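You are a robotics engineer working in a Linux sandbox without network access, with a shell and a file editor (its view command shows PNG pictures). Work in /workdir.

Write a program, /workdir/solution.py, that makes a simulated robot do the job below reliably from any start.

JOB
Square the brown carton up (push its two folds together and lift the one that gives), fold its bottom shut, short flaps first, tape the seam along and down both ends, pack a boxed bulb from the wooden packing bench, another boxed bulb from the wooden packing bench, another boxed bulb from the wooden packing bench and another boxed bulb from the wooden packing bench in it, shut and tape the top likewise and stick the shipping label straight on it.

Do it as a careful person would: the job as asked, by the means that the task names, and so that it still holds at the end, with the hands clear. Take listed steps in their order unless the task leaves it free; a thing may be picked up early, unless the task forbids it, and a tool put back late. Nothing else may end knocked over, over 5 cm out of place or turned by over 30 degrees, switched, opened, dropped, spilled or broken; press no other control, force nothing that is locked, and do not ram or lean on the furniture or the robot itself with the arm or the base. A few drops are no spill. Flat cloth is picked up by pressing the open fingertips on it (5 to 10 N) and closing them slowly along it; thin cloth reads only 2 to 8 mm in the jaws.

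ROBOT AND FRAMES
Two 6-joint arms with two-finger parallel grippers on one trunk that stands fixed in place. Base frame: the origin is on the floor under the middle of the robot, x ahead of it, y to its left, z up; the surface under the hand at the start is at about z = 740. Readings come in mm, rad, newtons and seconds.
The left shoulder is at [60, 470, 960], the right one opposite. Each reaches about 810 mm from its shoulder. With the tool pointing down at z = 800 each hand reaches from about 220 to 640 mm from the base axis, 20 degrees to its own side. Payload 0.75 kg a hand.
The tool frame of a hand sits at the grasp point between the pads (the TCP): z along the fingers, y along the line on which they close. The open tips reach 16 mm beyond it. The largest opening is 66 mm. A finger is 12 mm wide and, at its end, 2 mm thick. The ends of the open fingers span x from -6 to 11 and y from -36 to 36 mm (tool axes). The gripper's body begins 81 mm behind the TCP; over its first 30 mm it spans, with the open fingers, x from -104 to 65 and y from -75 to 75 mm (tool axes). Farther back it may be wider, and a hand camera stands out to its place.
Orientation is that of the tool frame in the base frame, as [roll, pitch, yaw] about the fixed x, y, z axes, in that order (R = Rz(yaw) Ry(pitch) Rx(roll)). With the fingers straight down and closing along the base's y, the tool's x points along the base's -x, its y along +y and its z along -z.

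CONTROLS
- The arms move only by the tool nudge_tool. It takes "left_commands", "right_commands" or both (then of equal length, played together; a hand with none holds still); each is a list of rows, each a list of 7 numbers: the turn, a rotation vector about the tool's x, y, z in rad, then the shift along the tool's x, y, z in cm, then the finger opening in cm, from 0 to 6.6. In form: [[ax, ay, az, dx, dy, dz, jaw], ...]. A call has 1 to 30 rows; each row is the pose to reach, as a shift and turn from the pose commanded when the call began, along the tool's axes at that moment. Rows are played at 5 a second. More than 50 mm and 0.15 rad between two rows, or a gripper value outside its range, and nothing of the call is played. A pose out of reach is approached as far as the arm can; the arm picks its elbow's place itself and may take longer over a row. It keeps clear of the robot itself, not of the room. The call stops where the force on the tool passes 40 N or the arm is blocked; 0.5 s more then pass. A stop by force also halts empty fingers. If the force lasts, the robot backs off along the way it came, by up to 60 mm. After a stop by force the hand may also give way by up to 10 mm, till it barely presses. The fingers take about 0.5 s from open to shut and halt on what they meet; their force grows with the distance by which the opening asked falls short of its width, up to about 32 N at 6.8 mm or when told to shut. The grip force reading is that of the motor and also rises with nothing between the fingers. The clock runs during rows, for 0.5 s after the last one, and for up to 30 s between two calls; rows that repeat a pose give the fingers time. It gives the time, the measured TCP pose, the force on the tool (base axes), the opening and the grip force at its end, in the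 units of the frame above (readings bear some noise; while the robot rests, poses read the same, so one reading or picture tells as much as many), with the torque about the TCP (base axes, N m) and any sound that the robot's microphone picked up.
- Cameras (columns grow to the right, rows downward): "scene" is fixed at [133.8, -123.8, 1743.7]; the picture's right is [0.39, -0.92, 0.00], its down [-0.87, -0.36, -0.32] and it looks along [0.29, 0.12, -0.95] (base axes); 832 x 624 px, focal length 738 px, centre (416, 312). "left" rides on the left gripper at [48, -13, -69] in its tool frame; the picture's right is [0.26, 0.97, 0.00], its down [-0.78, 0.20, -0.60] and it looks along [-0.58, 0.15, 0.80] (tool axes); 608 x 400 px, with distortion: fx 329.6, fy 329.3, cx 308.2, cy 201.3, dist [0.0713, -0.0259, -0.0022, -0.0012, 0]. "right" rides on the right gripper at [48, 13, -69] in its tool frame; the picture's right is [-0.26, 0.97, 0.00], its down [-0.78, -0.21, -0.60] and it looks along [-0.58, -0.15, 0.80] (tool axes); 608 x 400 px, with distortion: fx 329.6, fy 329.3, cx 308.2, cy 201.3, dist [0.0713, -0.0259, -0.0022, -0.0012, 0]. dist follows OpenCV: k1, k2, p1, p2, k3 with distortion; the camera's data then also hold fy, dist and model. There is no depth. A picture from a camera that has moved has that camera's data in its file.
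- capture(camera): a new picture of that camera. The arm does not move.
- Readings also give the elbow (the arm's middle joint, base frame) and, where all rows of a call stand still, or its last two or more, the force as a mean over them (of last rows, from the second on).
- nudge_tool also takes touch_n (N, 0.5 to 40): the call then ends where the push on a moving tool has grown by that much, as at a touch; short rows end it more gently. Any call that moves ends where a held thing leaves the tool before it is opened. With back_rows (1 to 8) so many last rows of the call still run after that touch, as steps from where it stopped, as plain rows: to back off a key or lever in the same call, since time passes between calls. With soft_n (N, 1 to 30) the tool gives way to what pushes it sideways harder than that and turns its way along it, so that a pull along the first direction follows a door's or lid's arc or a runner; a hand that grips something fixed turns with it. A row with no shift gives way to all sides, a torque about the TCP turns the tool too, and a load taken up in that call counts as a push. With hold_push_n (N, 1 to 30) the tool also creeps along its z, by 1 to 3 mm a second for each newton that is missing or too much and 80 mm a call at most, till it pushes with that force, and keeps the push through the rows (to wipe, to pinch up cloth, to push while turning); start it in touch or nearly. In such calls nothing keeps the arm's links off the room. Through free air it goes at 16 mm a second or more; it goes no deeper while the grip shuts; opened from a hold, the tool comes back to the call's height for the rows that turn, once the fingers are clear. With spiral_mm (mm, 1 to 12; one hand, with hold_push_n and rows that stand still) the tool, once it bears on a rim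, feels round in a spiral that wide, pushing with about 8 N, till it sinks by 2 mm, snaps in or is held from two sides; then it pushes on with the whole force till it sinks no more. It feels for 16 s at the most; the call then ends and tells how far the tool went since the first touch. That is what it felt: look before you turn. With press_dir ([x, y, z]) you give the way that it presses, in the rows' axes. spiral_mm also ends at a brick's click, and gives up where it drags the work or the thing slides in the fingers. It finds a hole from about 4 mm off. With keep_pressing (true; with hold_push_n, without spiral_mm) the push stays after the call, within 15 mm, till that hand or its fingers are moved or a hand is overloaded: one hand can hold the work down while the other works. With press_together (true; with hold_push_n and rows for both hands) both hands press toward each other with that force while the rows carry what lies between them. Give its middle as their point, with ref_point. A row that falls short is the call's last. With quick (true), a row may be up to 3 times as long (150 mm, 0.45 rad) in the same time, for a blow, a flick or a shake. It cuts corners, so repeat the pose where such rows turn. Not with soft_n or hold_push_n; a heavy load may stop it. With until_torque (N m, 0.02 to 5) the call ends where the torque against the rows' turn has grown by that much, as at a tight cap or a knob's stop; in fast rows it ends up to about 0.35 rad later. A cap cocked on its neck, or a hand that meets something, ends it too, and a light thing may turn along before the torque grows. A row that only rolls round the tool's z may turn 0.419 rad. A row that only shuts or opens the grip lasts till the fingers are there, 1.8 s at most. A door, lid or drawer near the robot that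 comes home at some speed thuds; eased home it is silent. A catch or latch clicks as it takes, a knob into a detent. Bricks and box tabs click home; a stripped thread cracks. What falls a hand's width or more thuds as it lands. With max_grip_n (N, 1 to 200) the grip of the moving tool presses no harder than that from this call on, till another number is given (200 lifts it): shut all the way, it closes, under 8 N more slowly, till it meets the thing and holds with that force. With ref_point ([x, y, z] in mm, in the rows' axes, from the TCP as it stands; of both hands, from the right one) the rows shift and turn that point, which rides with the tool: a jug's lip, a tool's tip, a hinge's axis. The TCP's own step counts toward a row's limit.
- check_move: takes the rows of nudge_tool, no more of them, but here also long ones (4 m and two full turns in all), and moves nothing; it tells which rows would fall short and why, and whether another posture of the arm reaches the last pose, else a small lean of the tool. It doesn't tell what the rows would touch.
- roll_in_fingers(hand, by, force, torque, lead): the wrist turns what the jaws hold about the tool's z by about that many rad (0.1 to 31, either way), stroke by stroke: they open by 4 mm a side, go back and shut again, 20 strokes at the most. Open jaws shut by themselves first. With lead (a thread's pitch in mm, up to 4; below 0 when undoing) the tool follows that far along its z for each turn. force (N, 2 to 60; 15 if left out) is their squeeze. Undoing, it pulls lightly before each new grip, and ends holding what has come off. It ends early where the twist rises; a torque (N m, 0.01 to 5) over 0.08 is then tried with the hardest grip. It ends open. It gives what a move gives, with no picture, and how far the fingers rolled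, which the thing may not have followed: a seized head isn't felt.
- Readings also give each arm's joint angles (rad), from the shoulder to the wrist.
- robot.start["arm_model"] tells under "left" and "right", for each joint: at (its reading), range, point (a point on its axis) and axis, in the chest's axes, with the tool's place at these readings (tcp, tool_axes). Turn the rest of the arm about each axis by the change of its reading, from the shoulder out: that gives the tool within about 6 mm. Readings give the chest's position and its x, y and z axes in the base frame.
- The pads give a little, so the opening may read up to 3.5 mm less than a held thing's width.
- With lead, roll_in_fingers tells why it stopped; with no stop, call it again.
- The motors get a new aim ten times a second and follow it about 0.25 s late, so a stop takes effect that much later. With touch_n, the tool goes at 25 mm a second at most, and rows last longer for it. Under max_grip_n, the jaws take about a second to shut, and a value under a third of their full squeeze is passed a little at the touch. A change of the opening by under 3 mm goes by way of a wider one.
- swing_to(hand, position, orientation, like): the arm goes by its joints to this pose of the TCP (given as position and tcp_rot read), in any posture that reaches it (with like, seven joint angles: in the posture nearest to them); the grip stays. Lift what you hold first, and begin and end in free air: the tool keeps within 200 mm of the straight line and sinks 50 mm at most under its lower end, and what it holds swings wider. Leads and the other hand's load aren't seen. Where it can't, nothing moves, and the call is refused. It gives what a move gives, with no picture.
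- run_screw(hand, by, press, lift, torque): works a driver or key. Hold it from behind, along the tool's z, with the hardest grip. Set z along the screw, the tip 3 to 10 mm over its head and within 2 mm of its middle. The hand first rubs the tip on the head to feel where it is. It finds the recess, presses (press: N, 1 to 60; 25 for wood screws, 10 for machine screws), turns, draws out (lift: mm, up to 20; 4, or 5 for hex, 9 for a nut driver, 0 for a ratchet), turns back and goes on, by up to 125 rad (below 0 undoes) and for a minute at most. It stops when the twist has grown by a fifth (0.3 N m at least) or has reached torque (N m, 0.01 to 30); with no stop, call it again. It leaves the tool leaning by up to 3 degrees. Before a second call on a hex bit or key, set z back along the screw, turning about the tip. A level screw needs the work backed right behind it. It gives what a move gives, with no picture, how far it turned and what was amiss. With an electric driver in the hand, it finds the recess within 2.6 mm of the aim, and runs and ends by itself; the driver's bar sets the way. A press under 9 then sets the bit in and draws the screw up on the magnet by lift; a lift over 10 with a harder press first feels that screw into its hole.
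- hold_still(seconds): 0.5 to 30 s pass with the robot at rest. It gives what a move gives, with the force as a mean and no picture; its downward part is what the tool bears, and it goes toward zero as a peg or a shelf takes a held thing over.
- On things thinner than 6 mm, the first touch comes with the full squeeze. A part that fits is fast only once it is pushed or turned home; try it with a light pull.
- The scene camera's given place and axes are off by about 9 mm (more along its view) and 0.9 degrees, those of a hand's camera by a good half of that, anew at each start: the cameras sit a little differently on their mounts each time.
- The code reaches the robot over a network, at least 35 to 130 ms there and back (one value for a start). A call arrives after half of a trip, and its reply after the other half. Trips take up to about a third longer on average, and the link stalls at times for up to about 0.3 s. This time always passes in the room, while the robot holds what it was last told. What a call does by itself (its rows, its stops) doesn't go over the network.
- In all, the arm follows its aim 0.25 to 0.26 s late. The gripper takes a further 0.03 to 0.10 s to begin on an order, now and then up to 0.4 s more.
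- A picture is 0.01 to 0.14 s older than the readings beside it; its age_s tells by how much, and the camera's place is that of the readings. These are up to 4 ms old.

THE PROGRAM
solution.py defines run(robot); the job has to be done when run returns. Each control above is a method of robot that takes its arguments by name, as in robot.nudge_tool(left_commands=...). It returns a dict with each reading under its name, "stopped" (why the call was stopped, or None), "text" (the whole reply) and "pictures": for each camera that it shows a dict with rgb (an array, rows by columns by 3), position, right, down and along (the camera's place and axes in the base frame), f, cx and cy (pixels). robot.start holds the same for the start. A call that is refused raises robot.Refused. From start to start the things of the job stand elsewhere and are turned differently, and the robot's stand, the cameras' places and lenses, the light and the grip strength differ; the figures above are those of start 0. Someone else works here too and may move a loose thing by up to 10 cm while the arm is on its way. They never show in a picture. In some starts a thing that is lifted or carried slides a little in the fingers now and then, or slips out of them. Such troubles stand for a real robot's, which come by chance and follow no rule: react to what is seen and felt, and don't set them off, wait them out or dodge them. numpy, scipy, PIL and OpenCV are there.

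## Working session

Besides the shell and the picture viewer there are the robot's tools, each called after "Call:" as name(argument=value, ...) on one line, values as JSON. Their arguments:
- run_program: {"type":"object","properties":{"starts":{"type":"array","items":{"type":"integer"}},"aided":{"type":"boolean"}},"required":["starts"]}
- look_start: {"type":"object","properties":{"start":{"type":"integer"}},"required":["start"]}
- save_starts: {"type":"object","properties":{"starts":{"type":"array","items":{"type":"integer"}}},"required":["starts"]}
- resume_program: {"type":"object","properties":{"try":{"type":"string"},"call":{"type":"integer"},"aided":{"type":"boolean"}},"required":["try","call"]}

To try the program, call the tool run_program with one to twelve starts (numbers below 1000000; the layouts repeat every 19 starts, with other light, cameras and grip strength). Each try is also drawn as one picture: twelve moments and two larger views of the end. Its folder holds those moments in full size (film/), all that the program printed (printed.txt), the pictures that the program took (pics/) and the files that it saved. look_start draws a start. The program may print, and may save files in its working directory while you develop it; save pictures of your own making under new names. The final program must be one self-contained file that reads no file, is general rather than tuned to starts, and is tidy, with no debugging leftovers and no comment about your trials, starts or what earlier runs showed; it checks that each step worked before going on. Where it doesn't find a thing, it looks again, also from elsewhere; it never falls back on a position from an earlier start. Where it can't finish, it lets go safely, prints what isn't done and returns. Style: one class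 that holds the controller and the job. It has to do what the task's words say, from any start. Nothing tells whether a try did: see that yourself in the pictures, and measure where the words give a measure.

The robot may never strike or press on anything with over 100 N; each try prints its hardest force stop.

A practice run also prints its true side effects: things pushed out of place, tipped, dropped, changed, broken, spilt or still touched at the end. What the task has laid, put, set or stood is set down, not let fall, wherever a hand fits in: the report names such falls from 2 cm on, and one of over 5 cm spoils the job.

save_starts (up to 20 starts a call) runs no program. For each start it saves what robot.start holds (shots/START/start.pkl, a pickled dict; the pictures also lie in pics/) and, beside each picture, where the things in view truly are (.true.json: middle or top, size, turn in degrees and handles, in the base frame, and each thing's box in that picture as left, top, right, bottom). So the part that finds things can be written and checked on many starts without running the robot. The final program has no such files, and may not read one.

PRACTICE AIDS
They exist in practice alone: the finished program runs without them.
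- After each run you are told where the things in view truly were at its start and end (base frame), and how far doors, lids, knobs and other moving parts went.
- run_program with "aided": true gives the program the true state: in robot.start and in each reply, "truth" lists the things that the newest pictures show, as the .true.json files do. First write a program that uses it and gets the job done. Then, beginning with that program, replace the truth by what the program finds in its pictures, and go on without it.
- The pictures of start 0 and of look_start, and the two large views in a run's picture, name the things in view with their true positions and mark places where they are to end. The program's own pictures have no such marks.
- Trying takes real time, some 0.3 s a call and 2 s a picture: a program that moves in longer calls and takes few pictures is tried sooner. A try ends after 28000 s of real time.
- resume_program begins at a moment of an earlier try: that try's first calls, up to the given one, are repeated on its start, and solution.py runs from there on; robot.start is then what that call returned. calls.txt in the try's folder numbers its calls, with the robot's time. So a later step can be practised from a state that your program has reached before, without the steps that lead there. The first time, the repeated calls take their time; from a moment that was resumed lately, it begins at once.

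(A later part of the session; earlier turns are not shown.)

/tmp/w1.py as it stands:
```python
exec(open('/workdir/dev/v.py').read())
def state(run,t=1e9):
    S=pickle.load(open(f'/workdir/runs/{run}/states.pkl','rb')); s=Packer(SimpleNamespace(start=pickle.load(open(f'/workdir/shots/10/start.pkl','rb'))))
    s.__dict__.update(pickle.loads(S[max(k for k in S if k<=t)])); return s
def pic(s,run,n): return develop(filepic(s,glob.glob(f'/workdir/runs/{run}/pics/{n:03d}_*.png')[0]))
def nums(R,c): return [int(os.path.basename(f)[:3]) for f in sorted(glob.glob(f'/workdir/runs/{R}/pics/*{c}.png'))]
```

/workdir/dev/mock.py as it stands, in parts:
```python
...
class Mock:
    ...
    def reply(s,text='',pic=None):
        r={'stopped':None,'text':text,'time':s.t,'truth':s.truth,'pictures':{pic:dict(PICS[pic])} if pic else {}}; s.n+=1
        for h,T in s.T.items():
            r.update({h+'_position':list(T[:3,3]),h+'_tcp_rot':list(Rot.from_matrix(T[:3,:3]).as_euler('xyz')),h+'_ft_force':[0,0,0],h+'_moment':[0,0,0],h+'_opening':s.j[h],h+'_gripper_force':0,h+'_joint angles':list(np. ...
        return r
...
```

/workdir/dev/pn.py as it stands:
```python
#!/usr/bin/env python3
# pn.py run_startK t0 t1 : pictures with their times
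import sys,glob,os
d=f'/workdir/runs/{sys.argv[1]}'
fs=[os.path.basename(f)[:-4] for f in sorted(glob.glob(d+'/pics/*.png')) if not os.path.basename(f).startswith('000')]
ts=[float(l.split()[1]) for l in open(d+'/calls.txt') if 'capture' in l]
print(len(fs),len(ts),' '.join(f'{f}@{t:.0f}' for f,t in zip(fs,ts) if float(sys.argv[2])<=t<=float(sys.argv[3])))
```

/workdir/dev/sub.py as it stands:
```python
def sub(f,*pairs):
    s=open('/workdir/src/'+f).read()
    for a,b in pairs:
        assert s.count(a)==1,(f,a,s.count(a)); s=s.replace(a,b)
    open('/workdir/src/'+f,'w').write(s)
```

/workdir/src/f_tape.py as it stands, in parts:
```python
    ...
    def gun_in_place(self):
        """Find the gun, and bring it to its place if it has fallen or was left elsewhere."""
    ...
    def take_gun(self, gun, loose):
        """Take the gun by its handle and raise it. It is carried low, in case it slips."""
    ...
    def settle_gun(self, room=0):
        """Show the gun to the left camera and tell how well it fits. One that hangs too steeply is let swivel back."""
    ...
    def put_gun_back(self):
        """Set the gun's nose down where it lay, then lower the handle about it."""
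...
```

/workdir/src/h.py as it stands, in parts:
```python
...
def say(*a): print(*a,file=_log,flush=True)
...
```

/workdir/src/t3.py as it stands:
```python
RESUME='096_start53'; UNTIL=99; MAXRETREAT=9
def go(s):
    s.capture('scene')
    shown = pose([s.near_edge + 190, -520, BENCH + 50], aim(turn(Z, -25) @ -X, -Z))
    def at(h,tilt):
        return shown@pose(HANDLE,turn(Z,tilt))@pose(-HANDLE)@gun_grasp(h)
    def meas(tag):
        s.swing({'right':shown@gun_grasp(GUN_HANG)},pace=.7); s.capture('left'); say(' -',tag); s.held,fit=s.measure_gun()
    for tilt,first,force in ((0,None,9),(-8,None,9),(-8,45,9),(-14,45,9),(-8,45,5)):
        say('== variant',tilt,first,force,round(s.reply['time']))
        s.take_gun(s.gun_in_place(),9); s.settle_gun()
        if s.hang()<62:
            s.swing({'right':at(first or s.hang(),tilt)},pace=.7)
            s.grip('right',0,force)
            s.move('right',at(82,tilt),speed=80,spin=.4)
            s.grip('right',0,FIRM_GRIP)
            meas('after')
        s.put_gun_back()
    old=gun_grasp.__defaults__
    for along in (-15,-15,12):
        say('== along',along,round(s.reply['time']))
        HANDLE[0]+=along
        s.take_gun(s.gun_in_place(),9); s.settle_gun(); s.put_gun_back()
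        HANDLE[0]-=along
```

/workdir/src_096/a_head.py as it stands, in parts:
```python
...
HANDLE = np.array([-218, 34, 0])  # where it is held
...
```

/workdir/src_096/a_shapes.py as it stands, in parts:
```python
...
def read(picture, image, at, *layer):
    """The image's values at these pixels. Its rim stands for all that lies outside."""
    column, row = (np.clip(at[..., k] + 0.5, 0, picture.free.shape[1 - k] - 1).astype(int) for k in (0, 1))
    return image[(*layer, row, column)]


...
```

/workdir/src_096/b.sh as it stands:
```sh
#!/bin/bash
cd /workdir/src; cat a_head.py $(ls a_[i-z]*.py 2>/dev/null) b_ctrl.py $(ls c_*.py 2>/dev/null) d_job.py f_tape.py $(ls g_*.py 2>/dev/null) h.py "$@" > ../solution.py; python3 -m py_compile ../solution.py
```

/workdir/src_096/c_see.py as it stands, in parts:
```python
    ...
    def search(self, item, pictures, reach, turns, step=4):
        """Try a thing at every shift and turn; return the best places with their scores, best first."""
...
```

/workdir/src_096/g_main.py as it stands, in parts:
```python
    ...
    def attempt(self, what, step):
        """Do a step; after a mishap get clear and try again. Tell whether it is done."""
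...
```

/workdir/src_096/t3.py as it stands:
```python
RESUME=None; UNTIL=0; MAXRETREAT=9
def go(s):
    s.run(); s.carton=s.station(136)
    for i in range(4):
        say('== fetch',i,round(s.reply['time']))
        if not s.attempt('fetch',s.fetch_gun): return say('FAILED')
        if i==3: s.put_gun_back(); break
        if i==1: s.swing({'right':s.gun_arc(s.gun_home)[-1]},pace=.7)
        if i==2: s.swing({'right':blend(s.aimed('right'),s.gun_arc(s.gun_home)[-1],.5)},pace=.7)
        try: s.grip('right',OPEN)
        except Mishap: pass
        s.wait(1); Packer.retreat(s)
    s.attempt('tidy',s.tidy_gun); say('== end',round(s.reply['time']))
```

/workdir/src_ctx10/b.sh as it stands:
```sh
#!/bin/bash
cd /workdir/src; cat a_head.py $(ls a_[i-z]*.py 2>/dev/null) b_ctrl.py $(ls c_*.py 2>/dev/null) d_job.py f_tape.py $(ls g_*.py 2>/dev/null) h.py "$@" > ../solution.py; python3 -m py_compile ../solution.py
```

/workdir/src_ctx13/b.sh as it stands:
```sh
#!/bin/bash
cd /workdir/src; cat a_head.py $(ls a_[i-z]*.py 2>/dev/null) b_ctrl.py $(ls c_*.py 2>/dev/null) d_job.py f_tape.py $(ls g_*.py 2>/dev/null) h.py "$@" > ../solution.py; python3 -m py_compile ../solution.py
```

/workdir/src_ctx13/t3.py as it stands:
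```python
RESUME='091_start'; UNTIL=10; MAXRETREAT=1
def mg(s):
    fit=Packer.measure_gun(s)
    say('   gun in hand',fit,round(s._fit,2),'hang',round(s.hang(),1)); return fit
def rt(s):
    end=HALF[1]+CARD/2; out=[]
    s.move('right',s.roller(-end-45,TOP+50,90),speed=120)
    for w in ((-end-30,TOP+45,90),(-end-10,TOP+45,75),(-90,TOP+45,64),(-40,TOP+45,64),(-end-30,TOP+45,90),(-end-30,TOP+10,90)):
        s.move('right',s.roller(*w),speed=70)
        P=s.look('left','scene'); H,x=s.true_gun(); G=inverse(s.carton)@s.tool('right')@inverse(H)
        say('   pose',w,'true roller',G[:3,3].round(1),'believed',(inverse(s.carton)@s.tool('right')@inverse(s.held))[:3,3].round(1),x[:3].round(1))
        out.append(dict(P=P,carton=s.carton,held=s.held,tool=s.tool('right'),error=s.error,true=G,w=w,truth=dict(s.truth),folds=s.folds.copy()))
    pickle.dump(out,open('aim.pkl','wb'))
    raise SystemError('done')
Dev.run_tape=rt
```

```bash
cd /workdir; grep -v "T:" runs/097_start53/log.txt | cut -c1-170 | head -120; grep -n "gun in hand\|grip right\|== 10" runs/096_start53/log.txt | head -12
```

```text
resume 493.5 493.5
== variant 0 None 9 494
   gun (570 -580 5) (570 -586 5)
   confirm gun_s (571 -579 5) d [1.5 1.6] -0.0 fit 0.83 93 tint 1.0 [83 83 83]
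   grip right 22.1 7.7
   grip right 21.9 21.7
   gun in hand True 0.8 hang 53.6 at [-220.1   34.   -12.1] jaw 21.9
     true [53.2 -0.   1.2] [-218.4   27.4  -16.6] roller err [-4.3  7.   5.4]
   grip right 22.1 10.5
   grip right 22.0 19.2
 - after
   gun in hand True 0.8 hang 53.8 at [-220.    34.   -13.2] jaw 22.0
     true [53.   0.1  0.5] [-218.1   27.8  -16.2] roller err [-3.9  6.   5.5]
   grip right 22.1 10.3
== variant -8 None 9 569
   gun (567 -581 5) (567 -589 4)
   confirm gun_s (569 -580 5) d [1.5 1.5] -0.0 fit 0.81 93 tint 1.0 [81 80 80]
   grip right 22.1 6.7
   grip right 22.0 22.1
   gun in hand True 0.8 hang 54.8 at [-220.2   34.   -12.1] jaw 22.0
     true [54.   0.1  0.7] [-219.6   27.3  -14.8] roller err [-4.4  6.5  4.2]
   grip right 22.2 11.5
   grip right 22.0 19.3
 - after
   gun in hand True 0.77 hang 54.8 at [-220.    34.   -13.1] jaw 22.0
     true [54.2 -0.5  1.1] [-219.    27.9  -15. ] roller err [-3.4  8.5  3.6]
   grip right 22.2 10.4
== variant -8 45 9 645
   gun (568 -581 5) (568 -586 5)
   confirm gun_s (569 -580 5) d [1.6 1.6] -0.1 fit 0.81 93 tint 1.0 [81 81 81]
   grip right 22.1 7.0
   grip right 22.2 22.6
   gun in hand True 0.65 hang 53.5 at [-220.1   34.   -12.1] jaw 22.1
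     true [54.3  0.3  1.3] [-218.5   27.3  -15.6] roller err [-0.2  5.9  2. ]
   grip right 22.3 10.7
   grip right 22.0 19.2
 - after
   gun in hand True 0.81 hang 54.7 at [-220.1   34.   -13.1] jaw 22.0
     true [54.   0.1  0.8] [-218.6   27.3  -14.9] roller err [-2.9  6.5  4.2]
   grip right 21.9 10.4
== variant -14 45 9 722
   gun (569 -583 5) (568 -589 4)
   confirm gun_s (570 -581 5) d [1.5 1.5] -0.1 fit 0.86 93 tint 1.0 [86 86 86]
   grip right 22.0 10.0
   grip right 21.8 19.0
   gun in hand True 0.87 hang 52.9 at [-220.1   34.   -12.2] jaw 21.8
     true [52.8 -0.5  0.6] [-218.7   27.6  -17.4] roller err [-3.9  8.3  4.4]
   grip right 22.0 10.5
   grip right 21.8 19.2
 - after
   gun in hand True 0.83 hang 52.9 at [-220.1   34.   -13.3] jaw 21.8
     true [52.7 -0.4  0.6] [-218.8   27.8  -16.8] roller err [-3.   7.9  3.6]
   grip right 22.0 10.8
== variant -8 45 5 798
   gun (568 -580 5) (569 -585 5)
   confirm gun_s (570 -579 5) d [1.5 1.4] -0.0 fit 0.83 93 tint 1.0 [83 82 82]
   grip right 22.1 6.9
   grip right 22.0 22.2
t834.5 take_gun:1398 r [377 -560 1002] e[2 0 4] F[0 0 0] j0.0
   STOP stopped in row 9 (right hand): the held thing left the tool; the commanded pose is now the measured one
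ABORT Mishap('the arm was stopped')
: go(s)
         ~~^^^
  File "solution.py", line 1994, in go
    s.take_gun(s.gun_in_place(),9); s.settle_gun()
    ~~~~~~~~~~^^^^^^^^^^^^^^^^^^^^
  File "solution.py", line 1398, in take_gun
    self.move("right", *arc[-2:], speed=100)
    ~~~~~~~~~^^^^^^^^^^^^^^^^^^^^^^^^^^^^^^^
  File "solution.py", line 1940, in move
    super().move(hand,*g,**k)
    ~~~~~~~~~~~~^^^^^^^^^^^^^
  File "solution.py", line 623, in move
    return self.follow([{hand: g} for g in goals], **options)
           ~~~~~~~~~~~^^^^^^^^^^^^^^^^^^^^^^^^^^^^^^^^^^^^^^^
  File "solution.py", line 620, in follow
    return self.play(steps, **options)
           ~~~~~~~~~^^^^^^^^^^^^^^^^^^
  File "solution.py", line 1855, in play
    return super().play(steps,**kw)
           ~~~~~~~~~~~~^^^^^^^^^^^^
  File "solution.py", line 597, in play
    raise Mishap("the arm was stopped")
<run_path>.Mishap: the arm was stopped

63:== 10 tape the bottom 493.5
69:   grip right 22.1 8.0
70:   grip right 22.0 22.0
71:   gun in hand True 0.77 hang 53.6 at [-219.9   34.   -12.1] jaw 21.9
72:   grip right 22.2 10.6
75:   grip right 22.1 7.1
76:   grip right 22.0 21.7
77:   gun in hand True 0.77 hang 54.7 at [-220.1   34.   -12.1] jaw 22.0
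78:   grip right 22.2 11.0
81:   grip right 22.0 10.0
82:   grip right 21.8 19.0
83:   gun in hand True 0.89 hang 53.4 at [-220.    34.   -12.3] jaw 21.8
```

```bash
cd /workdir; ls runs/097_start53/pics | grep png | tr '\n' ' ' | cut -c1-900; echo; grep -n "gun in hand" runs/096_start4[6-9]/log.txt runs/096_start5[0124]/log.txt runs/096_start64/log.txt | sed 's/runs.096_start//; s/log.txt//; s/gun in hand//' | awk '{print $1,$3,$5,$NF}' | tr '\n' ';'
```

```text
272_scene.png 275_right.png 279_right.png 291_left.png 292_left.png 298_left.png 300_left.png 301_left.png 304_right.png 317_right.png 321_right.png 333_left.png 334_left.png 340_left.png 342_left.png 343_left.png 345_right.png 358_right.png 362_right.png 374_left.png 375_left.png 381_left.png 383_left.png 384_left.png 386_right.png 399_right.png 403_right.png 415_left.png 416_left.png 422_left.png 424_left.png 425_left.png 427_right.png 440_right.png 444_right.png 

46/:67: 0.91 75.5 21.9;46/:147: 0.85 81.6 21.9;46/:150: 0.84 69.0 21.9;47/:71: 0.85 72.3 21.8;47/:150: 0.85 71.9 21.8;48/:64: 0.81 70.6 21.8;48/:147: 0.86 72.5 21.8;49/:71: 0.84 71.4 21.8;49/:148: 0.92 58.0 21.8;49/:154: 0.86 72.0 21.8;50/:82: 0.9 74.2 21.9;50/:175: 0.9 74.0 21.9;51/:71: 0.87 71.9 21.7;52/:108: 0.88 72.7 21.8;54/:85: 0.9 77.2 21.8;54/:88: 0.88 63.5 21.8;54/:166: 0.87 72.4 21.8;64/:92: 0.85 54.6 21.8;64/:113: 0.7 95.8 21.8;64/:116: 0.83 58.6 21.8;64/:122: 0.75 70.3 22.4;64/:128: 0.55 50.9 22.1;64/:129: 0.69 52.1 22.1;64/:138: 0.52 51.7 22.1;64/:139: 0.55 51.9 22.1;64/:140: 0.54 49.8 22.1;64/:141: 0.62 53.3 22.1;64/:147: 0.48 46.4 22.6;64/:148: 0.59 51.1 22.6;
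```

```bash
cd /workdir; python3 - <<'E'
exec(open('/tmp/w1.py').read())
ims=[]
for R,ns in (('097_start53',(291,415)),):
    for n in ns: ims.append(cv2.imread(f'runs/{R}/pics/{n}_left.png'))
import re
R='096_start47'
print(nums(R,'left')); print(nums(R,'right'))
ims+= [cv2.imread(f'runs/097_start53/pics/304_right.png'),cv2.imread(f'runs/097_start53/pics/427_right.png')]
cv2.imwrite('/tmp/m.png',np.vstack([np.hstack(ims[:2]),np.hstack(ims[2:])]))
E
```

```text
[0, 7, 11, 15, 19, 22, 27, 30, 35, 77, 90, 94, 107, 110, 123, 126, 141, 145, 149, 161, 174, 199, 213, 231, 247, 262, 275, 296, 307, 309, 318, 321, 361, 374, 388, 402, 414, 420, 437, 443, 460, 466, 483, 489, 506, 522, 537, 551, 564, 584, 595, 597, 606, 609, 646, 651, 694]
[0, 40, 44, 48, 53, 56, 61, 64, 69, 175, 200, 214, 232, 248, 263, 276, 280, 284, 345, 362, 375, 389, 403, 415, 438, 461, 484, 507, 523, 538, 552, 565, 569, 573, 632, 647, 695, 699]
```

View /tmp/m.png

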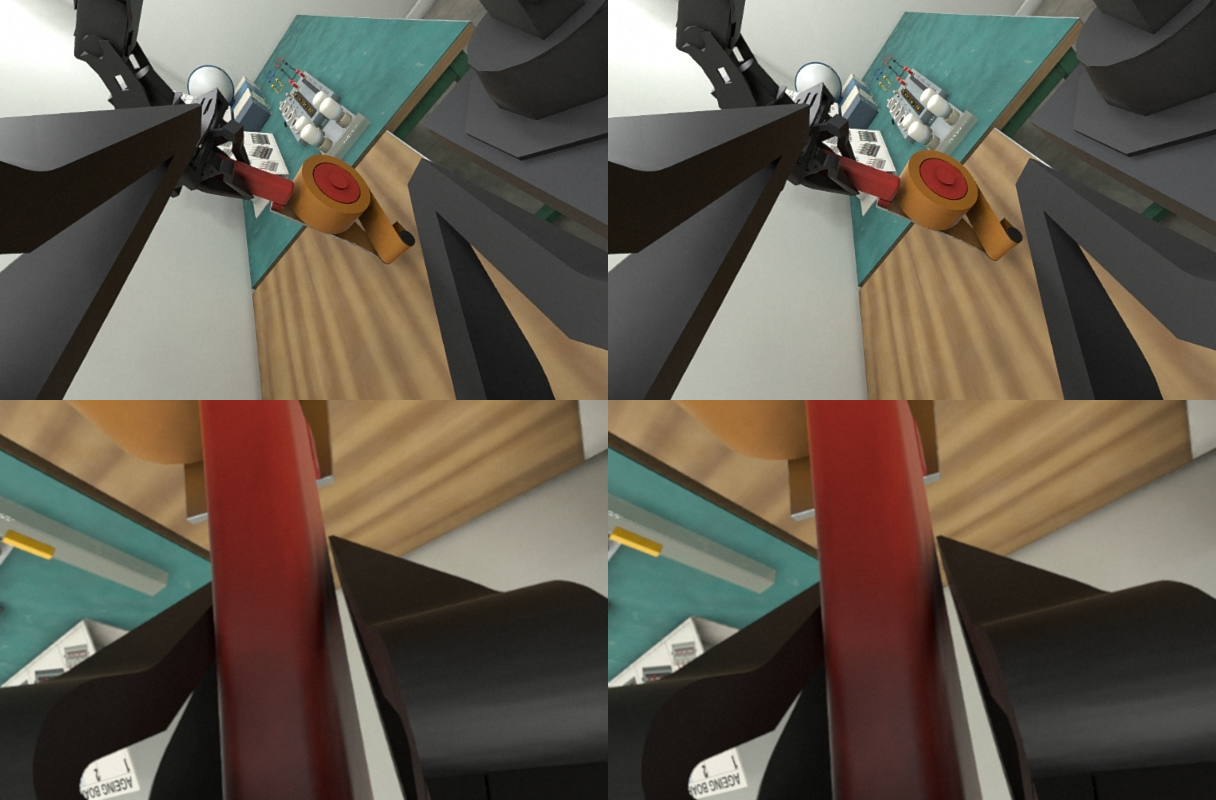

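```bash
cd /workdir; python3 - <<'E'
import glob,re,numpy as np
rows=[]
for f in sorted(glob.glob('runs/09[0-7]_*/log.txt')):
    L=open(f).read().split('\n')
    for i,l in enumerate(L):
        m=re.search(r'true \[(.*?)\] \[(.*?)\] roller',l)
        if m:
            a=[float(v) for v in m[1].split()+m[2].split()]
            prev=[x for x in L[max(0,i-6):i] if 'grip right' in x]
            if any('confirm gun' in x for x in L[max(0,i-7):i]): rows.append((f.split('/')[1],*a))
for r in sorted(rows,key=lambda r:r[1]):
    h,x,z=np.radians(r[1]),r[4],r[6]
    print(r[0],*r[1:],'R',round(np.hypot(x+293,14.4-z),1))
E
cd src; python3 - <<'E'
exec(open('/workdir/dev/sub.py').read())
s=open('t3.py').read()
i=s.index('    for tilt,first'); 
s=s[:i]+'''    for along in (-7,-14,-7,-14,7):
        say('== along',along,round(s.reply['time']))
        HANDLE[0]+=along
        def f(): s.take_gun(s.gun_in_place(),9); s.settle_gun(); s.put_gun_back()
        s.attempt('x',f)
        HANDLE[0]-=along
'''
open('t3.py','w').write(s)
E
./b.sh t3.py
```

```text
094_start10 -64.2 9.5 66.8 36.8 -116.6 124.3 R 347.6
094_start3 -63.7 14.3 77.7 81.7 -96.5 93.3 R 382.9
094_start25 -51.4 -5.1 -57.3 26.0 233.2 118.4 R 335.5
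094_start7 -28.4 15.2 -177.2 -116.2 101.2 -311.4 R 370.7
094_start10 -22.5 -121.2 13.0 -157.8 98.3 333.5 R 346.6
094_start11 -22.4 -127.1 13.3 -133.5 98.6 333.5 R 356.7
097_start53 52.8 -0.5 0.6 -218.7 27.6 -17.4 R 80.8
091_start26 53.0 -0.2 0.0 -220.0 37.2 -12.1 R 77.7
091_start26 53.0 -0.2 0.0 -219.4 37.3 -12.2 R 78.3
091_start26 53.2 0.1 0.8 -219.6 36.4 -10.8 R 77.6
097_start53 53.2 -0.0 1.2 -218.4 27.4 -16.6 R 80.8
094_start30 53.5 -0.5 0.9 -216.7 34.4 -15.5 R 81.9
091_start26 53.6 -0.2 1.5 -219.2 37.1 -11.6 R 78.2
094_start15 53.7 0.0 1.8 -218.0 26.6 -15.6 R 80.8
095_start42 54.0 -0.1 1.0 -217.6 24.6 -13.7 R 80.5
097_start53 54.0 0.1 0.7 -219.6 27.3 -14.8 R 79.0
095_start42 54.1 0.7 1.3 -217.4 24.6 -14.4 R 80.9
091_start34 54.2 -0.2 1.6 -218.5 26.9 -14.7 R 80.0
094_start7 54.2 -0.9 0.8 -217.0 36.3 -11.1 R 80.2
091_start34 54.3 -0.2 1.6 -217.8 27.2 -15.1 R 80.8
097_start53 54.3 0.3 1.3 -218.5 27.3 -15.6 R 80.3
094_start11 54.5 0.1 1.1 -217.1 34.9 -15.1 R 81.4
094_start11 54.6 0.5 1.3 -217.5 34.1 -14.9 R 81.0
091_start34 54.7 -0.5 0.1 -218.6 27.7 -14.8 R 79.9
094_start11 54.8 0.2 1.6 -215.7 35.2 -14.2 R 82.4
094_start25 54.9 0.1 0.1 -217.8 37.2 -10.2 R 79.1
092_start26 55.1 -0.4 0.8 -221.3 37.0 -12.6 R 76.6
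095_start45 55.6 -0.4 -0.6 -217.1 37.3 -9.3 R 79.5
095_start44 59.0 -0.3 0.3 -218.9 37.2 -8.4 R 77.5
091_start34 59.8 -0.1 0.3 -220.3 27.7 -14.4 R 78.2
095_start41 64.4 -0.5 0.8 -237.4 40.7 4.7 R 56.4
095_start39 67.0 -0.3 -0.0 -239.0 34.4 4.8 R 54.8
091_start19 68.7 -0.3 0.2 -243.1 34.8 7.6 R 50.4
091_start19 69.0 -0.1 0.7 -243.1 34.2 7.3 R 50.4
090_start15 70.1 0.0 0.6 -221.2 28.2 -16.6 R 78.2
091_start22 70.2 -0.3 -0.0 -222.6 40.1 -13.7 R 75.8
095_start39 70.5 0.6 -1.0 -224.4 33.8 -11.0 R 73.2
091_start26 70.6 0.4 1.3 -221.8 36.9 -10.2 R 75.3
091_start26 70.7 0.4 1.3 -221.8 36.8 -10.3 R 75.4
091_start22 71.1 -0.2 -0.5 -221.9 40.1 -14.0 R 76.6
095_start38 71.1 -0.2 -0.0 -223.4 33.8 -13.0 R 74.8
095_start44 71.2 0.2 0.3 -220.3 36.9 -9.9 R 76.7
095_start45 71.3 0.1 0.3 -220.7 37.1 -9.5 R 76.1
091_start22 71.4 0.1 0.0 -222.2 40.1 -14.1 R 76.3
092_start26 71.6 0.0 1.1 -222.2 36.5 -10.6 R 75.1
092_start26 71.6 -0.1 1.2 -221.9 36.5 -10.5 R 75.3
095_start43 71.7 0.2 1.4 -220.0 38.3 -15.4 R 78.8
094_start25 71.8 0.2 -0.6 -220.8 37.1 -9.3 R 76.0
091_start29 71.9 0.4 0.1 -219.3 34.0 -13.6 R 78.8
091_start19 72.0 -0.2 0.3 -220.4 33.9 -16.9 R 79.1
091_start24 72.0 0.3 -0.3 -221.4 39.7 -11.2 R 76.0
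093_start22 72.0 -0.4 -0.7 -221.5 40.0 -14.1 R 77.0
093_start22 72.2 0.4 -0.4 -221.3 40.1 -13.8 R 77.0
091_start22 72.4 -0.1 -0.1 -220.8 40.0 -13.7 R 77.5
091_start22 72.5 0.0 0.3 -220.9 40.6 -14.6 R 77.7
091_start24 72.5 0.6 0.1 -219.5 39.6 -15.9 R 79.5
091_start22 72.6 0.2 0.3 -222.3 40.0 -15.6 R 76.8
095_start37 72.7 -1.0 0.3 -223.6 24.4 -15.2 R 75.4
095_start39 72.7 0.5 -0.4 -222.0 34.4 -13.0 R 76.1
095_start40 72.9 0.0 -0.1 -220.6 33.3 -12.9 R 77.4
091_start24 73.1 0.5 -0.1 -221.3 40.0 -12.8 R 76.7
091_start31 73.1 0.4 0.4 -220.2 33.6 -13.4 R 77.9
095_start39 73.1 0.8 0.1 -219.6 34.6 -13.5 R 78.5
094_start10 73.3 -0.2 0.6 -221.7 34.5 -11.3 R 75.8
091_start31 73.5 -0.2 0.6 -220.4 34.0 -13.8 R 77.9
094_start10 74.0 0.1 0.2 -220.5 34.0 -12.4 R 77.3
091_start20 74.1 -0.2 0.2 -221.7 34.6 -13.5 R 76.6
095_start38 74.8 -0.3 0.2 -219.7 33.6 -15.6 R 79.2
094_start10 74.9 -0.4 -0.0 -219.7 34.3 -12.2 R 78.0
095_start40 74.9 -0.3 0.1 -223.2 33.3 -14.1 R 75.4
094_start3 75.8 -0.5 -0.6 -225.7 40.5 -12.4 R 72.4
094_start11 75.9 0.0 -0.5 -219.2 35.7 -13.0 R 78.7
094_start7 75.9 0.1 -0.5 -222.5 37.0 -7.8 R 73.9
091_start19 76.9 -0.2 -0.1 -221.0 33.8 -15.3 R 77.9
094_start12 77.9 -0.2 -0.2 -221.3 34.3 -10.9 R 76.0
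095_start42 77.9 0.3 0.6 -220.5 25.9 -12.4 R 77.3
091_start19 78.1 -0.0 0.4 -222.0 33.7 -17.1 R 77.7
094_start10 78.2 -0.2 0.3 -219.8 34.1 -13.9 R 78.5
095_start36 78.9 -0.1 -0.7 -220.9 34.4 -16.6 R 78.5
094_start12 79.1 0.4 -0.1 -220.7 33.8 -11.4 R 76.8
094_start11 79.2 0.0 0.0 -216.7 36.0 -2.0 R 78.0
094_start12 79.3 0.6 0.5 -221.5 34.3 -10.7 R 75.8
095_start36 79.3 -0.5 0.0 -220.8 34.8 -16.8 R 78.7
094_start30 80.0 -0.5 -0.2 -218.9 35.9 -10.3 R 78.1
094_start12 80.1 0.1 0.4 -219.7 33.9 -11.0 R 77.6
094_start30 80.3 0.2 0.1 -219.6 35.8 -13.2 R 78.4
095_start43 81.2 0.4 -0.5 -227.3 39.9 -12.4 R 71.0
091_start33 82.0 0.8 -0.5 -223.1 33.7 -17.1 R 76.7
094_start30 82.1 -0.3 -0.2 -219.9 36.2 -12.8 R 78.0
094_start11 82.9 -0.2 -0.5 -219.4 35.8 -13.9 R 78.9
094_start11 83.8 -0.4 -0.6 -219.0 35.9 -8.9 R 77.6
094_start15 85.0 -0.6 0.1 -221.3 28.4 -13.2 R 76.8
091_start31 85.4 0.4 0.5 -226.2 34.1 -12.9 R 72.2
095_start41 86.8 -0.1 -1.5 -220.5 40.1 -17.5 R 79.2
094_start30 87.2 0.5 0.1 -220.5 35.6 -12.3 R 77.3
094_start25 91.9 8.2 -0.1 -280.2 36.3 -11.9 R 29.2
094_start25 92.1 7.7 -0.1 -280.3 37.5 -12.1 R 29.4
091_start33 92.2 0.3 -0.3 -221.2 34.1 -19.0 R 79.2
095_start41 92.5 -0.1 -0.3 -222.8 40.1 -17.8 R 77.2
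095_start41 92.6 -0.1 -0.3 -222.7 40.3 -17.6 R 77.2
091_start33 92.8 0.7 -0.7 -220.7 33.9 -18.3 R 79.4
```

Call:
resume_program(try="096_start53", call=232, aided=true)

```text
start 53: the program ran to its end; ended at 968 s after 232 calls; force stops 0; side effects: none; picture: runs/098_start53/film.png
truly, at the start (base frame, mm): brown carton middle [390.0, -140.0, 742.0], turned -90.0 degrees; boxed bulb middle [435.0, 164.0, 764.0], turned 5.0 degrees; brown carton inside top [340.0, -140.0, 823.0], turned -90.0 degrees; boxed bulb middle [450.0, 67.0, 764.0], turned -64.0 degrees; boxed bulb middle [309.0, 165.0, 764.0], turned -4.0 degrees; boxed bulb middle [303.0, 70.0, 764.0], turned 3.0 degrees; shipping label middle [575.0, 115.0, 815.0], turned -90.0 degrees; brown carton left bottom flap middle [298.0, -100.0, 748.0], turned to 0.0 degrees (shut 90.0, open 0.0); brown carton front bottom flap middle [294.0, -140.0, 742.0], turned to 0.0 degrees (shut 90.0, open 0.0); brown carton left wall middle [390.0, -100.0, 748.0], turned to 2.0 degrees (shut 90.0, open 0.0); brown carton back bottom flap middle [294.0, -300.0, 751.0], turned to 0.0 degrees (shut 90.0, open 0.0); brown carton left top flap middle [482.0, -100.0, 748.0], turned to 0.0 degrees (shut 90.0, open 0.0); brown carton front top flap middle [486.0, -140.0, 742.0], turned to 0.0 degrees (shut 90.0, open 0.0); brown carton back wall middle [390.0, -300.0, 751.0], turned to 178.0 degrees (shut 90.0, open 0.0); label feeder middle [601.0, 115.0, 777.0], turned -90.0 degrees; brown carton right bottom flap middle [298.0, -340.0, 745.0], turned to -0.0 degrees (shut 90.0, open 0.0)
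truly, at the end (base frame, mm): brown carton middle [298.0, 9.0, 876.0], turned -90.0 degrees; boxed bulb middle [279.0, 341.0, 764.0], turned 90.0 degrees; boxed bulb middle [353.0, 337.0, 764.0], turned -90.0 degrees; shipping label middle [575.0, 115.0, 815.0], turned -90.0 degrees; red tape gun middle [422.0, -549.0, 769.0], turned 5.0 degrees; brown carton right bottom flap middle [380.0, -73.0, 930.0], turned to 87.3 degrees (shut 90.0, open 0.0); brown carton right wall middle [380.0, -113.0, 876.0], turned to 89.8 degrees (shut 90.0, open 0.0); brown carton front bottom flap middle [330.0, 9.0, 958.0], turned to 50.7 degrees (shut 90.0, open 0.0); brown carton right top flap middle [380.0, -113.0, 784.0], turned to -0.0 degrees (shut 90.0, open 0.0); clear fuse cover middle [365.0, -930.0, 760.0], turned 0.0 degrees; brown carton front top flap middle [299.0, 9.0, 780.0], turned to 1.4 degrees (shut 90.0, open 0.0)
truly, parts that move: brown carton left bottom flap turns from 90 (shut) to 0 (open) degrees: 0 at the start, 0 to 87.3 on the way, 87.3 at the end; brown carton front bottom flap turns from 90 (shut) to 0 (open) degrees: 0 at the start, 0 to 50.7 on the way, 50.7 at the end; brown carton left wall turns from 90 (shut) to 0 (open) degrees: 2 at the start, 2 to 89.8 on the way, 89.8 at the end; brown carton back bottom flap turns from 90 (shut) to 0 (open) degrees: 0 at the start, 0 to 50.7 on the way, 50.7 at the end; brown carton left top flap turns from 90 (shut) to 0 (open) degrees: 0 at the start, 0 to 0 on the way, 0 at the end; brown carton front top flap turns from 90 (shut) to 0 (open) degrees: 0 at the start, 0 to 1.4 on the way, 1.4 at the end; brown carton back wall turns from 90 (shut) to 0 (open) degrees: 178 at the start, 90.2 to 178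 on the way, 90.2 at the end; brown carton right bottom flap turns from 90 (shut) to 0 (open) degrees: -0 at the start, -0 to 87.3 on the way, 87.3 at the end
Trying to x: the arm was stopped
```

```bash
cd /workdir; grep -v "T:\|grip right\|confirm" runs/098_start53/log.txt | cut -c1-150
```

```text
resume 493.5 493.5
== along -7 494
   gun (570 -580 5) (570 -586 5)
t524.0 take_gun:1398 r [378 -560 1008] e[2 0 3] F[0 0 0] j0.0
   STOP stopped in row 9 (right hand): the held thing left the tool; the commanded pose is now the measured one
RETREAT <run_path>.Mishap: the arm was stopped ['take_gun:1398', 'move:1940', 'move:623', 'follow:620', 'play:1855', 'play:597']
   gun (481 -625 -125) (475 -693 -36)
   >> shift gun (481 -625 -125) -0.0
   gun (540 -545 -80) (575 -603 5)
   >> shift gun (540 -545 -80) 0.0
   gun (550 -725 -22) (547 -731 -23)
   >> shift gun (550 -725 -22) 1.0
   gun (570 -581 5) (570 -586 5)
   gun in hand True 0.84 hang 82.9 at [-227.1   34.   -12.5] jaw 21.8
     true [82.9 -0.2  0.8] [-225.1   27.9  -17.5] roller err [-5.   7.1  2.5]
   gun in hand True 0.87 hang 67.4 at [-228.    34.   -13.6] jaw 21.8
     true [67.5 -0.2 -0.1] [-226.8   28.   -16.5] roller err [-1.8  6.6  2. ]
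== along -14 675
   gun (565 -584 5) (565 -591 4)
   gun in hand True 0.79 hang 80.7 at [-234.3   34.   -12.3] jaw 21.8
     true [81.8 -0.2  0.4] [-231.8   28.   -18.7] roller err [-1.9  6.7  2.4]
   gun in hand True 0.9 hang 63.3 at [-234.6   34.   -13.6] jaw 21.8
     true [63.   0.3  0.5] [-234.1   28.1  -17.9] roller err [-4.8  4.9  3.3]
== along -7 750
   gun (567 -588 4) (566 -595 3)
   gun in hand True 0.89 hang 81.2 at [-227.2   34.   -12.4] jaw 21.8
     true [81.6 -0.9  0.1] [-225.4   28.3  -17.5] roller err [-3.2  9.2  1.8]
   gun in hand True 0.87 hang 67.6 at [-227.9   34.   -13.6] jaw 21.8
     true [67.7 -0.4 -0.1] [-226.9   28.1  -16.7] roller err [-1.8  7.3  1.6]
== along -14 825
   gun (565 -587 4) (565 -594 3)
   gun in hand True 0.83 hang 90.5 at [-234.1   34.   -12.5] jaw 21.8
     true [90.9 -0.2  0.7] [-232.4   27.8  -17.7] roller err [-4.   7.3  1.5]
   gun in hand True 0.89 hang 64.3 at [-234.8   34.   -13.9] jaw 21.8
     true [63.7 -0.1 -0.3] [-235.5   28.1  -15.7] roller err [-3.9  6.4  1.2]
== along 7 900
   gun (567 -589 4) (567 -595 3)
   gun in hand True 0.85 hang 54.4 at [-213.    34.   -12.2] jaw 21.8
     true [53.7  0.4  0.1] [-211.7   27.3  -15.7] roller err [-3.8  5.   4.9]
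```

```bash
cd /workdir; for k in 51 52 64; do echo "### $k"; grep -v "T:\|square:\|locate\|hover\|confirm\|bulb" runs/096_start$k/log.txt | sed -n '/== 10/,$p' | grep -v "^== \(1[1-9]\|2[01]\)" | cut -c1-175 | head -58; done
```

```text
### 51
== 10 tape the bottom 454.0
   gun (684 -570 -14) 
   grip right 22.0 8.1
   grip right 21.7 20.7
   gun in hand True 0.87 hang 71.9 at [-218.9   34.   -12.5] jaw 21.7
   hold [-1 1 3] z 73.7 F [0 -4 20]
   roller [-3.2 78.5] True believed [   4.2 -160.7   74.5] hang 71.9 
   feel [-0.4 -0.7  2.2] along -217.9 
   roller [ 9.4 72.3] True believed [  6.  -78.7  70.3] hang 70.7 
   roller [ 7.7 73.5] True believed [  5.2 -59.7  64.5] hang 73.1 
   hold [-2 1 0] z 68.7 F [0 0 23]
   feel [-1.5 -3.7  0.7] along -217.9 
   feel [-2.5 -6.4 -0.3] along -218.9 
   feel [0.6 2.  3.1] along -218.9 
   feel [0.4 1.9 4. ] along -218.9 
   >> heard: snap run_tape:1540
   grip right 22.0 9.2
t652.1 put_gun_back:1562 r [461 -480 920] e[-18 4 154] F[-2 0 0] j17.7
   STOP stopped in row 14 (right hand): the held thing left the tool; the commanded pose is now the measured one
RETREAT <run_path>.Mishap: the arm was stopped ['tape:1581', 'put_gun_back:1562', 'move:1940', 'move:623', 'follow:620', 'play:1855', 'play:597']
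   tape shows True
   grip left 47.1 7.3
   grip left 47.1 6.8
   grip left 47.1 6.6
   grip left 47.1 6.6
== 22 tape the top 1113.3
RETREAT <run_path>.Mishap: the tape gun is not to be seen ['tape:1578', 'fetch_gun:1428', 'gun_in_place:1372', 'find_gun:1921', 'find_gun:932']
RETREAT <run_path>.Mishap: the tape gun is not to be seen ['tape:1578', 'fetch_gun:1428', 'gun_in_place:1372', 'find_gun:1921', 'find_gun:932']
RETREAT <run_path>.Mishap: the tape gun is not to be seen ['tape:1578', 'fetch_gun:1428', 'gun_in_place:1372', 'find_gun:1921', 'find_gun:932']
RETREAT <run_path>.Mishap: the tape gun is not to be seen ['tape:1578', 'fetch_gun:1428', 'gun_in_place:1372', 'find_gun:1921', 'find_gun:932']
RETREAT <run_path>.Mishap: the tape gun is not to be seen ['tape:1578', 'fetch_gun:1428', 'gun_in_place:1372', 'find_gun:1921', 'find_gun:932']
FAILED tape the top
### 52
== 10 tape the bottom 575.4
   gun (618 -539 4) 
   grip right 22.1 7.4
t653.2 take_gun:1395 r [436 -520 876] e[-123 -10 -92] F[1 0 1] j7.9
   STOP stopped in row 11 (right hand): the held thing left the tool; the commanded pose is now the measured one
RETREAT <run_path>.Mishap: the arm was stopped ['tape:1578', 'fetch_gun:1428', 'take_gun:1395', 'move:1940', 'move:623', 'follow:620', 'play:1855', 'play:597']
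   gun (619 -556 4) 
   grip right 22.0 7.7
   grip right 21.8 23.8
   gun in hand True 0.88 hang 72.7 at [-221.    34.   -12.4] jaw 21.8
   hold [-1 1 3] z 73.7 F [0 -2 22]
   roller [ 7.5 68.6] True believed [   4.1 -161.9   75.6] hang 72.7 
   feel [ 5.1 25.5  5.5] along -231.0 
   feel [ 3.6 24.7  0.6] along -231.0 
   roller [ 2.5 72.7] True believed [ -7.  -90.8  48.3] hang 74.4 
   roller [-1.9 74.4] True believed [-11.4 -71.4  48.1] hang 75.1 
   hold [-1 1 0] z 69.3 F [0 0 22]
   feel [ -8.5 -10.3 -10.8] along -231.0 
   feel [-7.5 -6.9 -8.1] along -223.2 
   feel [-8.5 -4.1 -9.2] along -217.6 
   feel [-5.9 -0.  -9. ] along -209.8 
t799.7 run_tape:1530 r [289 -103 1146] e[22 -21 -6] F[2 3 2] j0.0
   STOP stopped in row 7 (right hand): the held thing left the tool; the commanded pose is now the measured one
RETREAT <run_path>.Mishap: the arm was stopped ['tape:1580', 'run_tape:1530', 'roll:1482', 'move:1940', 'move:623', 'follow:620', 'play:1855', 'play:597']
   tape shows False
   >> heard: thud 
RETREAT <run_path>.Mishap: the tape gun is not to be seen ['tape:1578', 'fetch_gun:1428', 'gun_in_place:1372', 'find_gun:1921', 'find_gun:932']
   tape shows False
RETREAT <run_path>.Mishap: the tape gun is not to be seen ['tape:1578', 'fetch_gun:1428', 'gun_in_place:1372', 'find_gun:1921', 'find_gun:932']
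   tape shows False
RETREAT <run_path>.Mishap: the tape gun is not to be seen ['tape:1578', 'fetch_gun:1428', 'gun_in_place:1372', 'find_gun:1921', 'find_gun:932']
FAILED tape the bottom
### 64
== 10 tape the bottom 588.7
   gun (630 -592 -3) 
   grip right 22.9 8.2
   grip right 21.8 20.0
   gun in hand True 0.85 hang 54.6 at [-219.5   34.   -12.3] jaw 21.8
   grip right 21.8 10.6
   gun (630 -586 -1) 
   grip right 22.6 7.8
   grip right 22.6 18.7
t723.2 take_gun:1398 r [382 -561 1002] e[1 -1 4] F[0 -1 0] j0.0
   STOP stopped in row 12 (right hand): the held thing left the tool; the commanded pose is now the measured one
RETREAT <run_path>.Mishap: the arm was stopped ['tape:1578', 'fetch_gun:1428', 'take_gun:1398', 'move:1940', 'move:623', 'follow:620', 'play:1855', 'play:597']
RETREAT <run_path>.Mishap: the tape gun is not to be seen ['tape:1578', 'fetch_gun:1428', 'gun_in_place:1372', 'find_gun:1921', 'find_gun:932']
   gun (422 -330 -147) 
   >> shift gun (422 -330 -147) -1.0
   grip right 22.1 19.2
   gun (618 -530 176) 
   grip right 22.1 8.6
   grip right 21.8 22.2
   gun in hand True 0.7 hang 95.8 at [-222.6   34.    -1.6] jaw 21.8
   grip right 21.8 10.1
   grip right 21.8 20.0
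   gun in hand True 0.83 hang 58.6 at [-224.8   34.    -3. ] jaw 21.8
   grip right 22.1 10.1
   gun (638 -592 -3) 
   grip right 22.9 6.7
   grip right 22.4 18.9
   gun in hand True 0.75 hang 70.3 at [-218.6   34.   -12.6] jaw 22.4
   grip right 22.4 10.5
   gun (632 -588 -1) 
   grip right 22.6 9.9
   grip right 22.1 22.2
   gun in hand False 0.55 hang 50.9 at [-219.2   34.   -12. ] jaw 22.1
   gun in hand True 0.69 hang 52.1 at [-219.7   34.   -12. ] jaw 22.1
   grip right 22.1 10.5
RETREAT <run_path>.Mishap: the tape gun sits badly in the fingers ['tape:1578', 'fetch_gun:1434']
   gun (629 -586 -1) 
   grip right 22.6 6.5
   grip right 22.4 21.5
   gun in hand False 0.52 hang 51.7 at [-218.9   34.   -11.9] jaw 22.1
   gun in hand False 0.55 hang 51.9 at [-219.8   34.   -12. ] jaw 22.1
   gun in hand False 0.54 hang 49.8 at [-219.1   34.   -11.6] jaw 22.1
   gun in hand True 0.62 hang 53.3 at [-219.5   34.   -12.1] jaw 22.1
   grip right 22.4 10.4
   gun (630 -588 -1) 
   grip right 22.6 8.5
   grip right 22.6 19.1
   gun in hand False 0.48 hang 46.4 at [-219.4   34.   -11.9] jaw 22.6
   gun in hand False 0.59 hang 51.1 at [-218.6   34.   -12. ] jaw 22.6
t1216.4 put_gun_back:1558 r [514 -551 973] e[2 1 6] F[-1 0 -1] j0.0
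   STOP stopped in row 7 (right hand): the held thing left the tool; the commanded pose is now the measured one
RETREAT <run_path>.Mishap: the arm was stopped ['tape:1578', 'fetch_gun:1433', 'put_gun_back:1558', 'move:1940', 'move:623', 'follow:620', 'play:1855', 'play:597']
ABORT SystemError('too many retreats')
```

```bash
cd /workdir; python3 dev/pn.py 096_start52 690 830; ls runs/096_start52/film; cat dev/m.py
```

```text
108 108 368_right@697 380_left@727 384_scene@738 390_left@749 392_left@750 401_left@774 404_left@777 428_left@818 429_right@818 430_scene@818 433_scene@825
00_0s.png
01_54s.png
02_103s.png
03_202s.png
04_306s.png
05_409s.png
06_531s.png
07_583s.png
08_653s.png
09_818s.png
10_899s.png
11_1012s.png
#!/usr/bin/env python3
import sys,glob,os
from PIL import Image, ImageDraw
# m.py run cols scale crop|- ids... (ids: number, 'all', 'scene', 'left', 'right', or a file name in the run)
run,cols,sc,crop=sys.argv[1],int(sys.argv[2]),float(sys.argv[3]),sys.argv[4]
d=sorted(glob.glob(f'/workdir/runs/{run}*'))[0] if run!='last' else sorted(glob.glob('/workdir/runs/*'))[-1]
if os.path.exists('/tmp/m.png'): os.remove('/tmp/m.png')
fs=[]
for i in sys.argv[5:]:
    if i.isdigit(): fs+=glob.glob(f'{d}/pics/{int(i):03d}_*.png')
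    elif i=='all': fs+=sorted(glob.glob(f'{d}/pics/*.png'))
    elif i in('scene','left','right'): fs+=sorted(glob.glob(f'{d}/pics/*{i}.png'))
    else: fs+=sorted(glob.glob(f'{d}/{i}'))
ims=[]
for f in fs:
    im=Image.open(f).convert('RGB')
    if f.endswith(('_left.png','_right.png')): im=im.rotate(180)
    elif crop!='-': im=im.crop(tuple(int(x) for x in crop.split(',')))
    im=im.resize((int(im.width*sc),int(im.height*sc)),Image.LANCZOS)
    ImageDraw.Draw(im).text((3,3),f.split('/')[-1],fill=(255,255,0)); ims.append(im)
w=max(i.width for i in ims); h=max(i.height for i in ims)
W=Image.new('RGB',(w*min(cols,len(ims)),h*((len(ims)+cols-1)//cols)))
for j,im in enumerate(ims): W.paste(im,((j%cols)*w,(j//cols)*h))
W.save('/tmp/m.png'); print(W.size)
```

```bash
cd /workdir; python3 dev/m.py 096_start52 3 0.75 - 380 390 392 401 404 428 429 film/09_818s.png film/10_899s.png; sed -n '/^39[0-9] /,/^42[0-9] /p' runs/096_start52/calls.txt | cut -c1-110 | head -40
```

```text
(1440, 900)
390 807.1 s nudge_tool
391 807.9 s nudge_tool
392 812.7 s nudge_tool
393 816.4 s nudge_tool
394 817.5 s hold_still
395 817.5 s capture
396 817.8 s capture
397 818.0 s capture
398 824.1 s nudge_tool
399 825.2 s hold_still
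400 825.3 s capture
401 827.5 s nudge_tool
402 829.3 s nudge_tool
403 830.9 s nudge_tool
404 833.5 s nudge_tool
405 834.9 s nudge_tool
406 837.3 s nudge_tool
407 838.4 s hold_still
408 838.5 s capture
409 838.7 s capture
410 839.0 s capture
411 846.8 s nudge_tool
412 847.9 s hold_still
413 848.0 s capture
414 857.1 s nudge_tool
415 858.2 s hold_still
416 858.3 s capture
417 870.7 s nudge_tool
418 871.8 s hold_still
419 871.9 s capture
420 884.1 s swing_to
```

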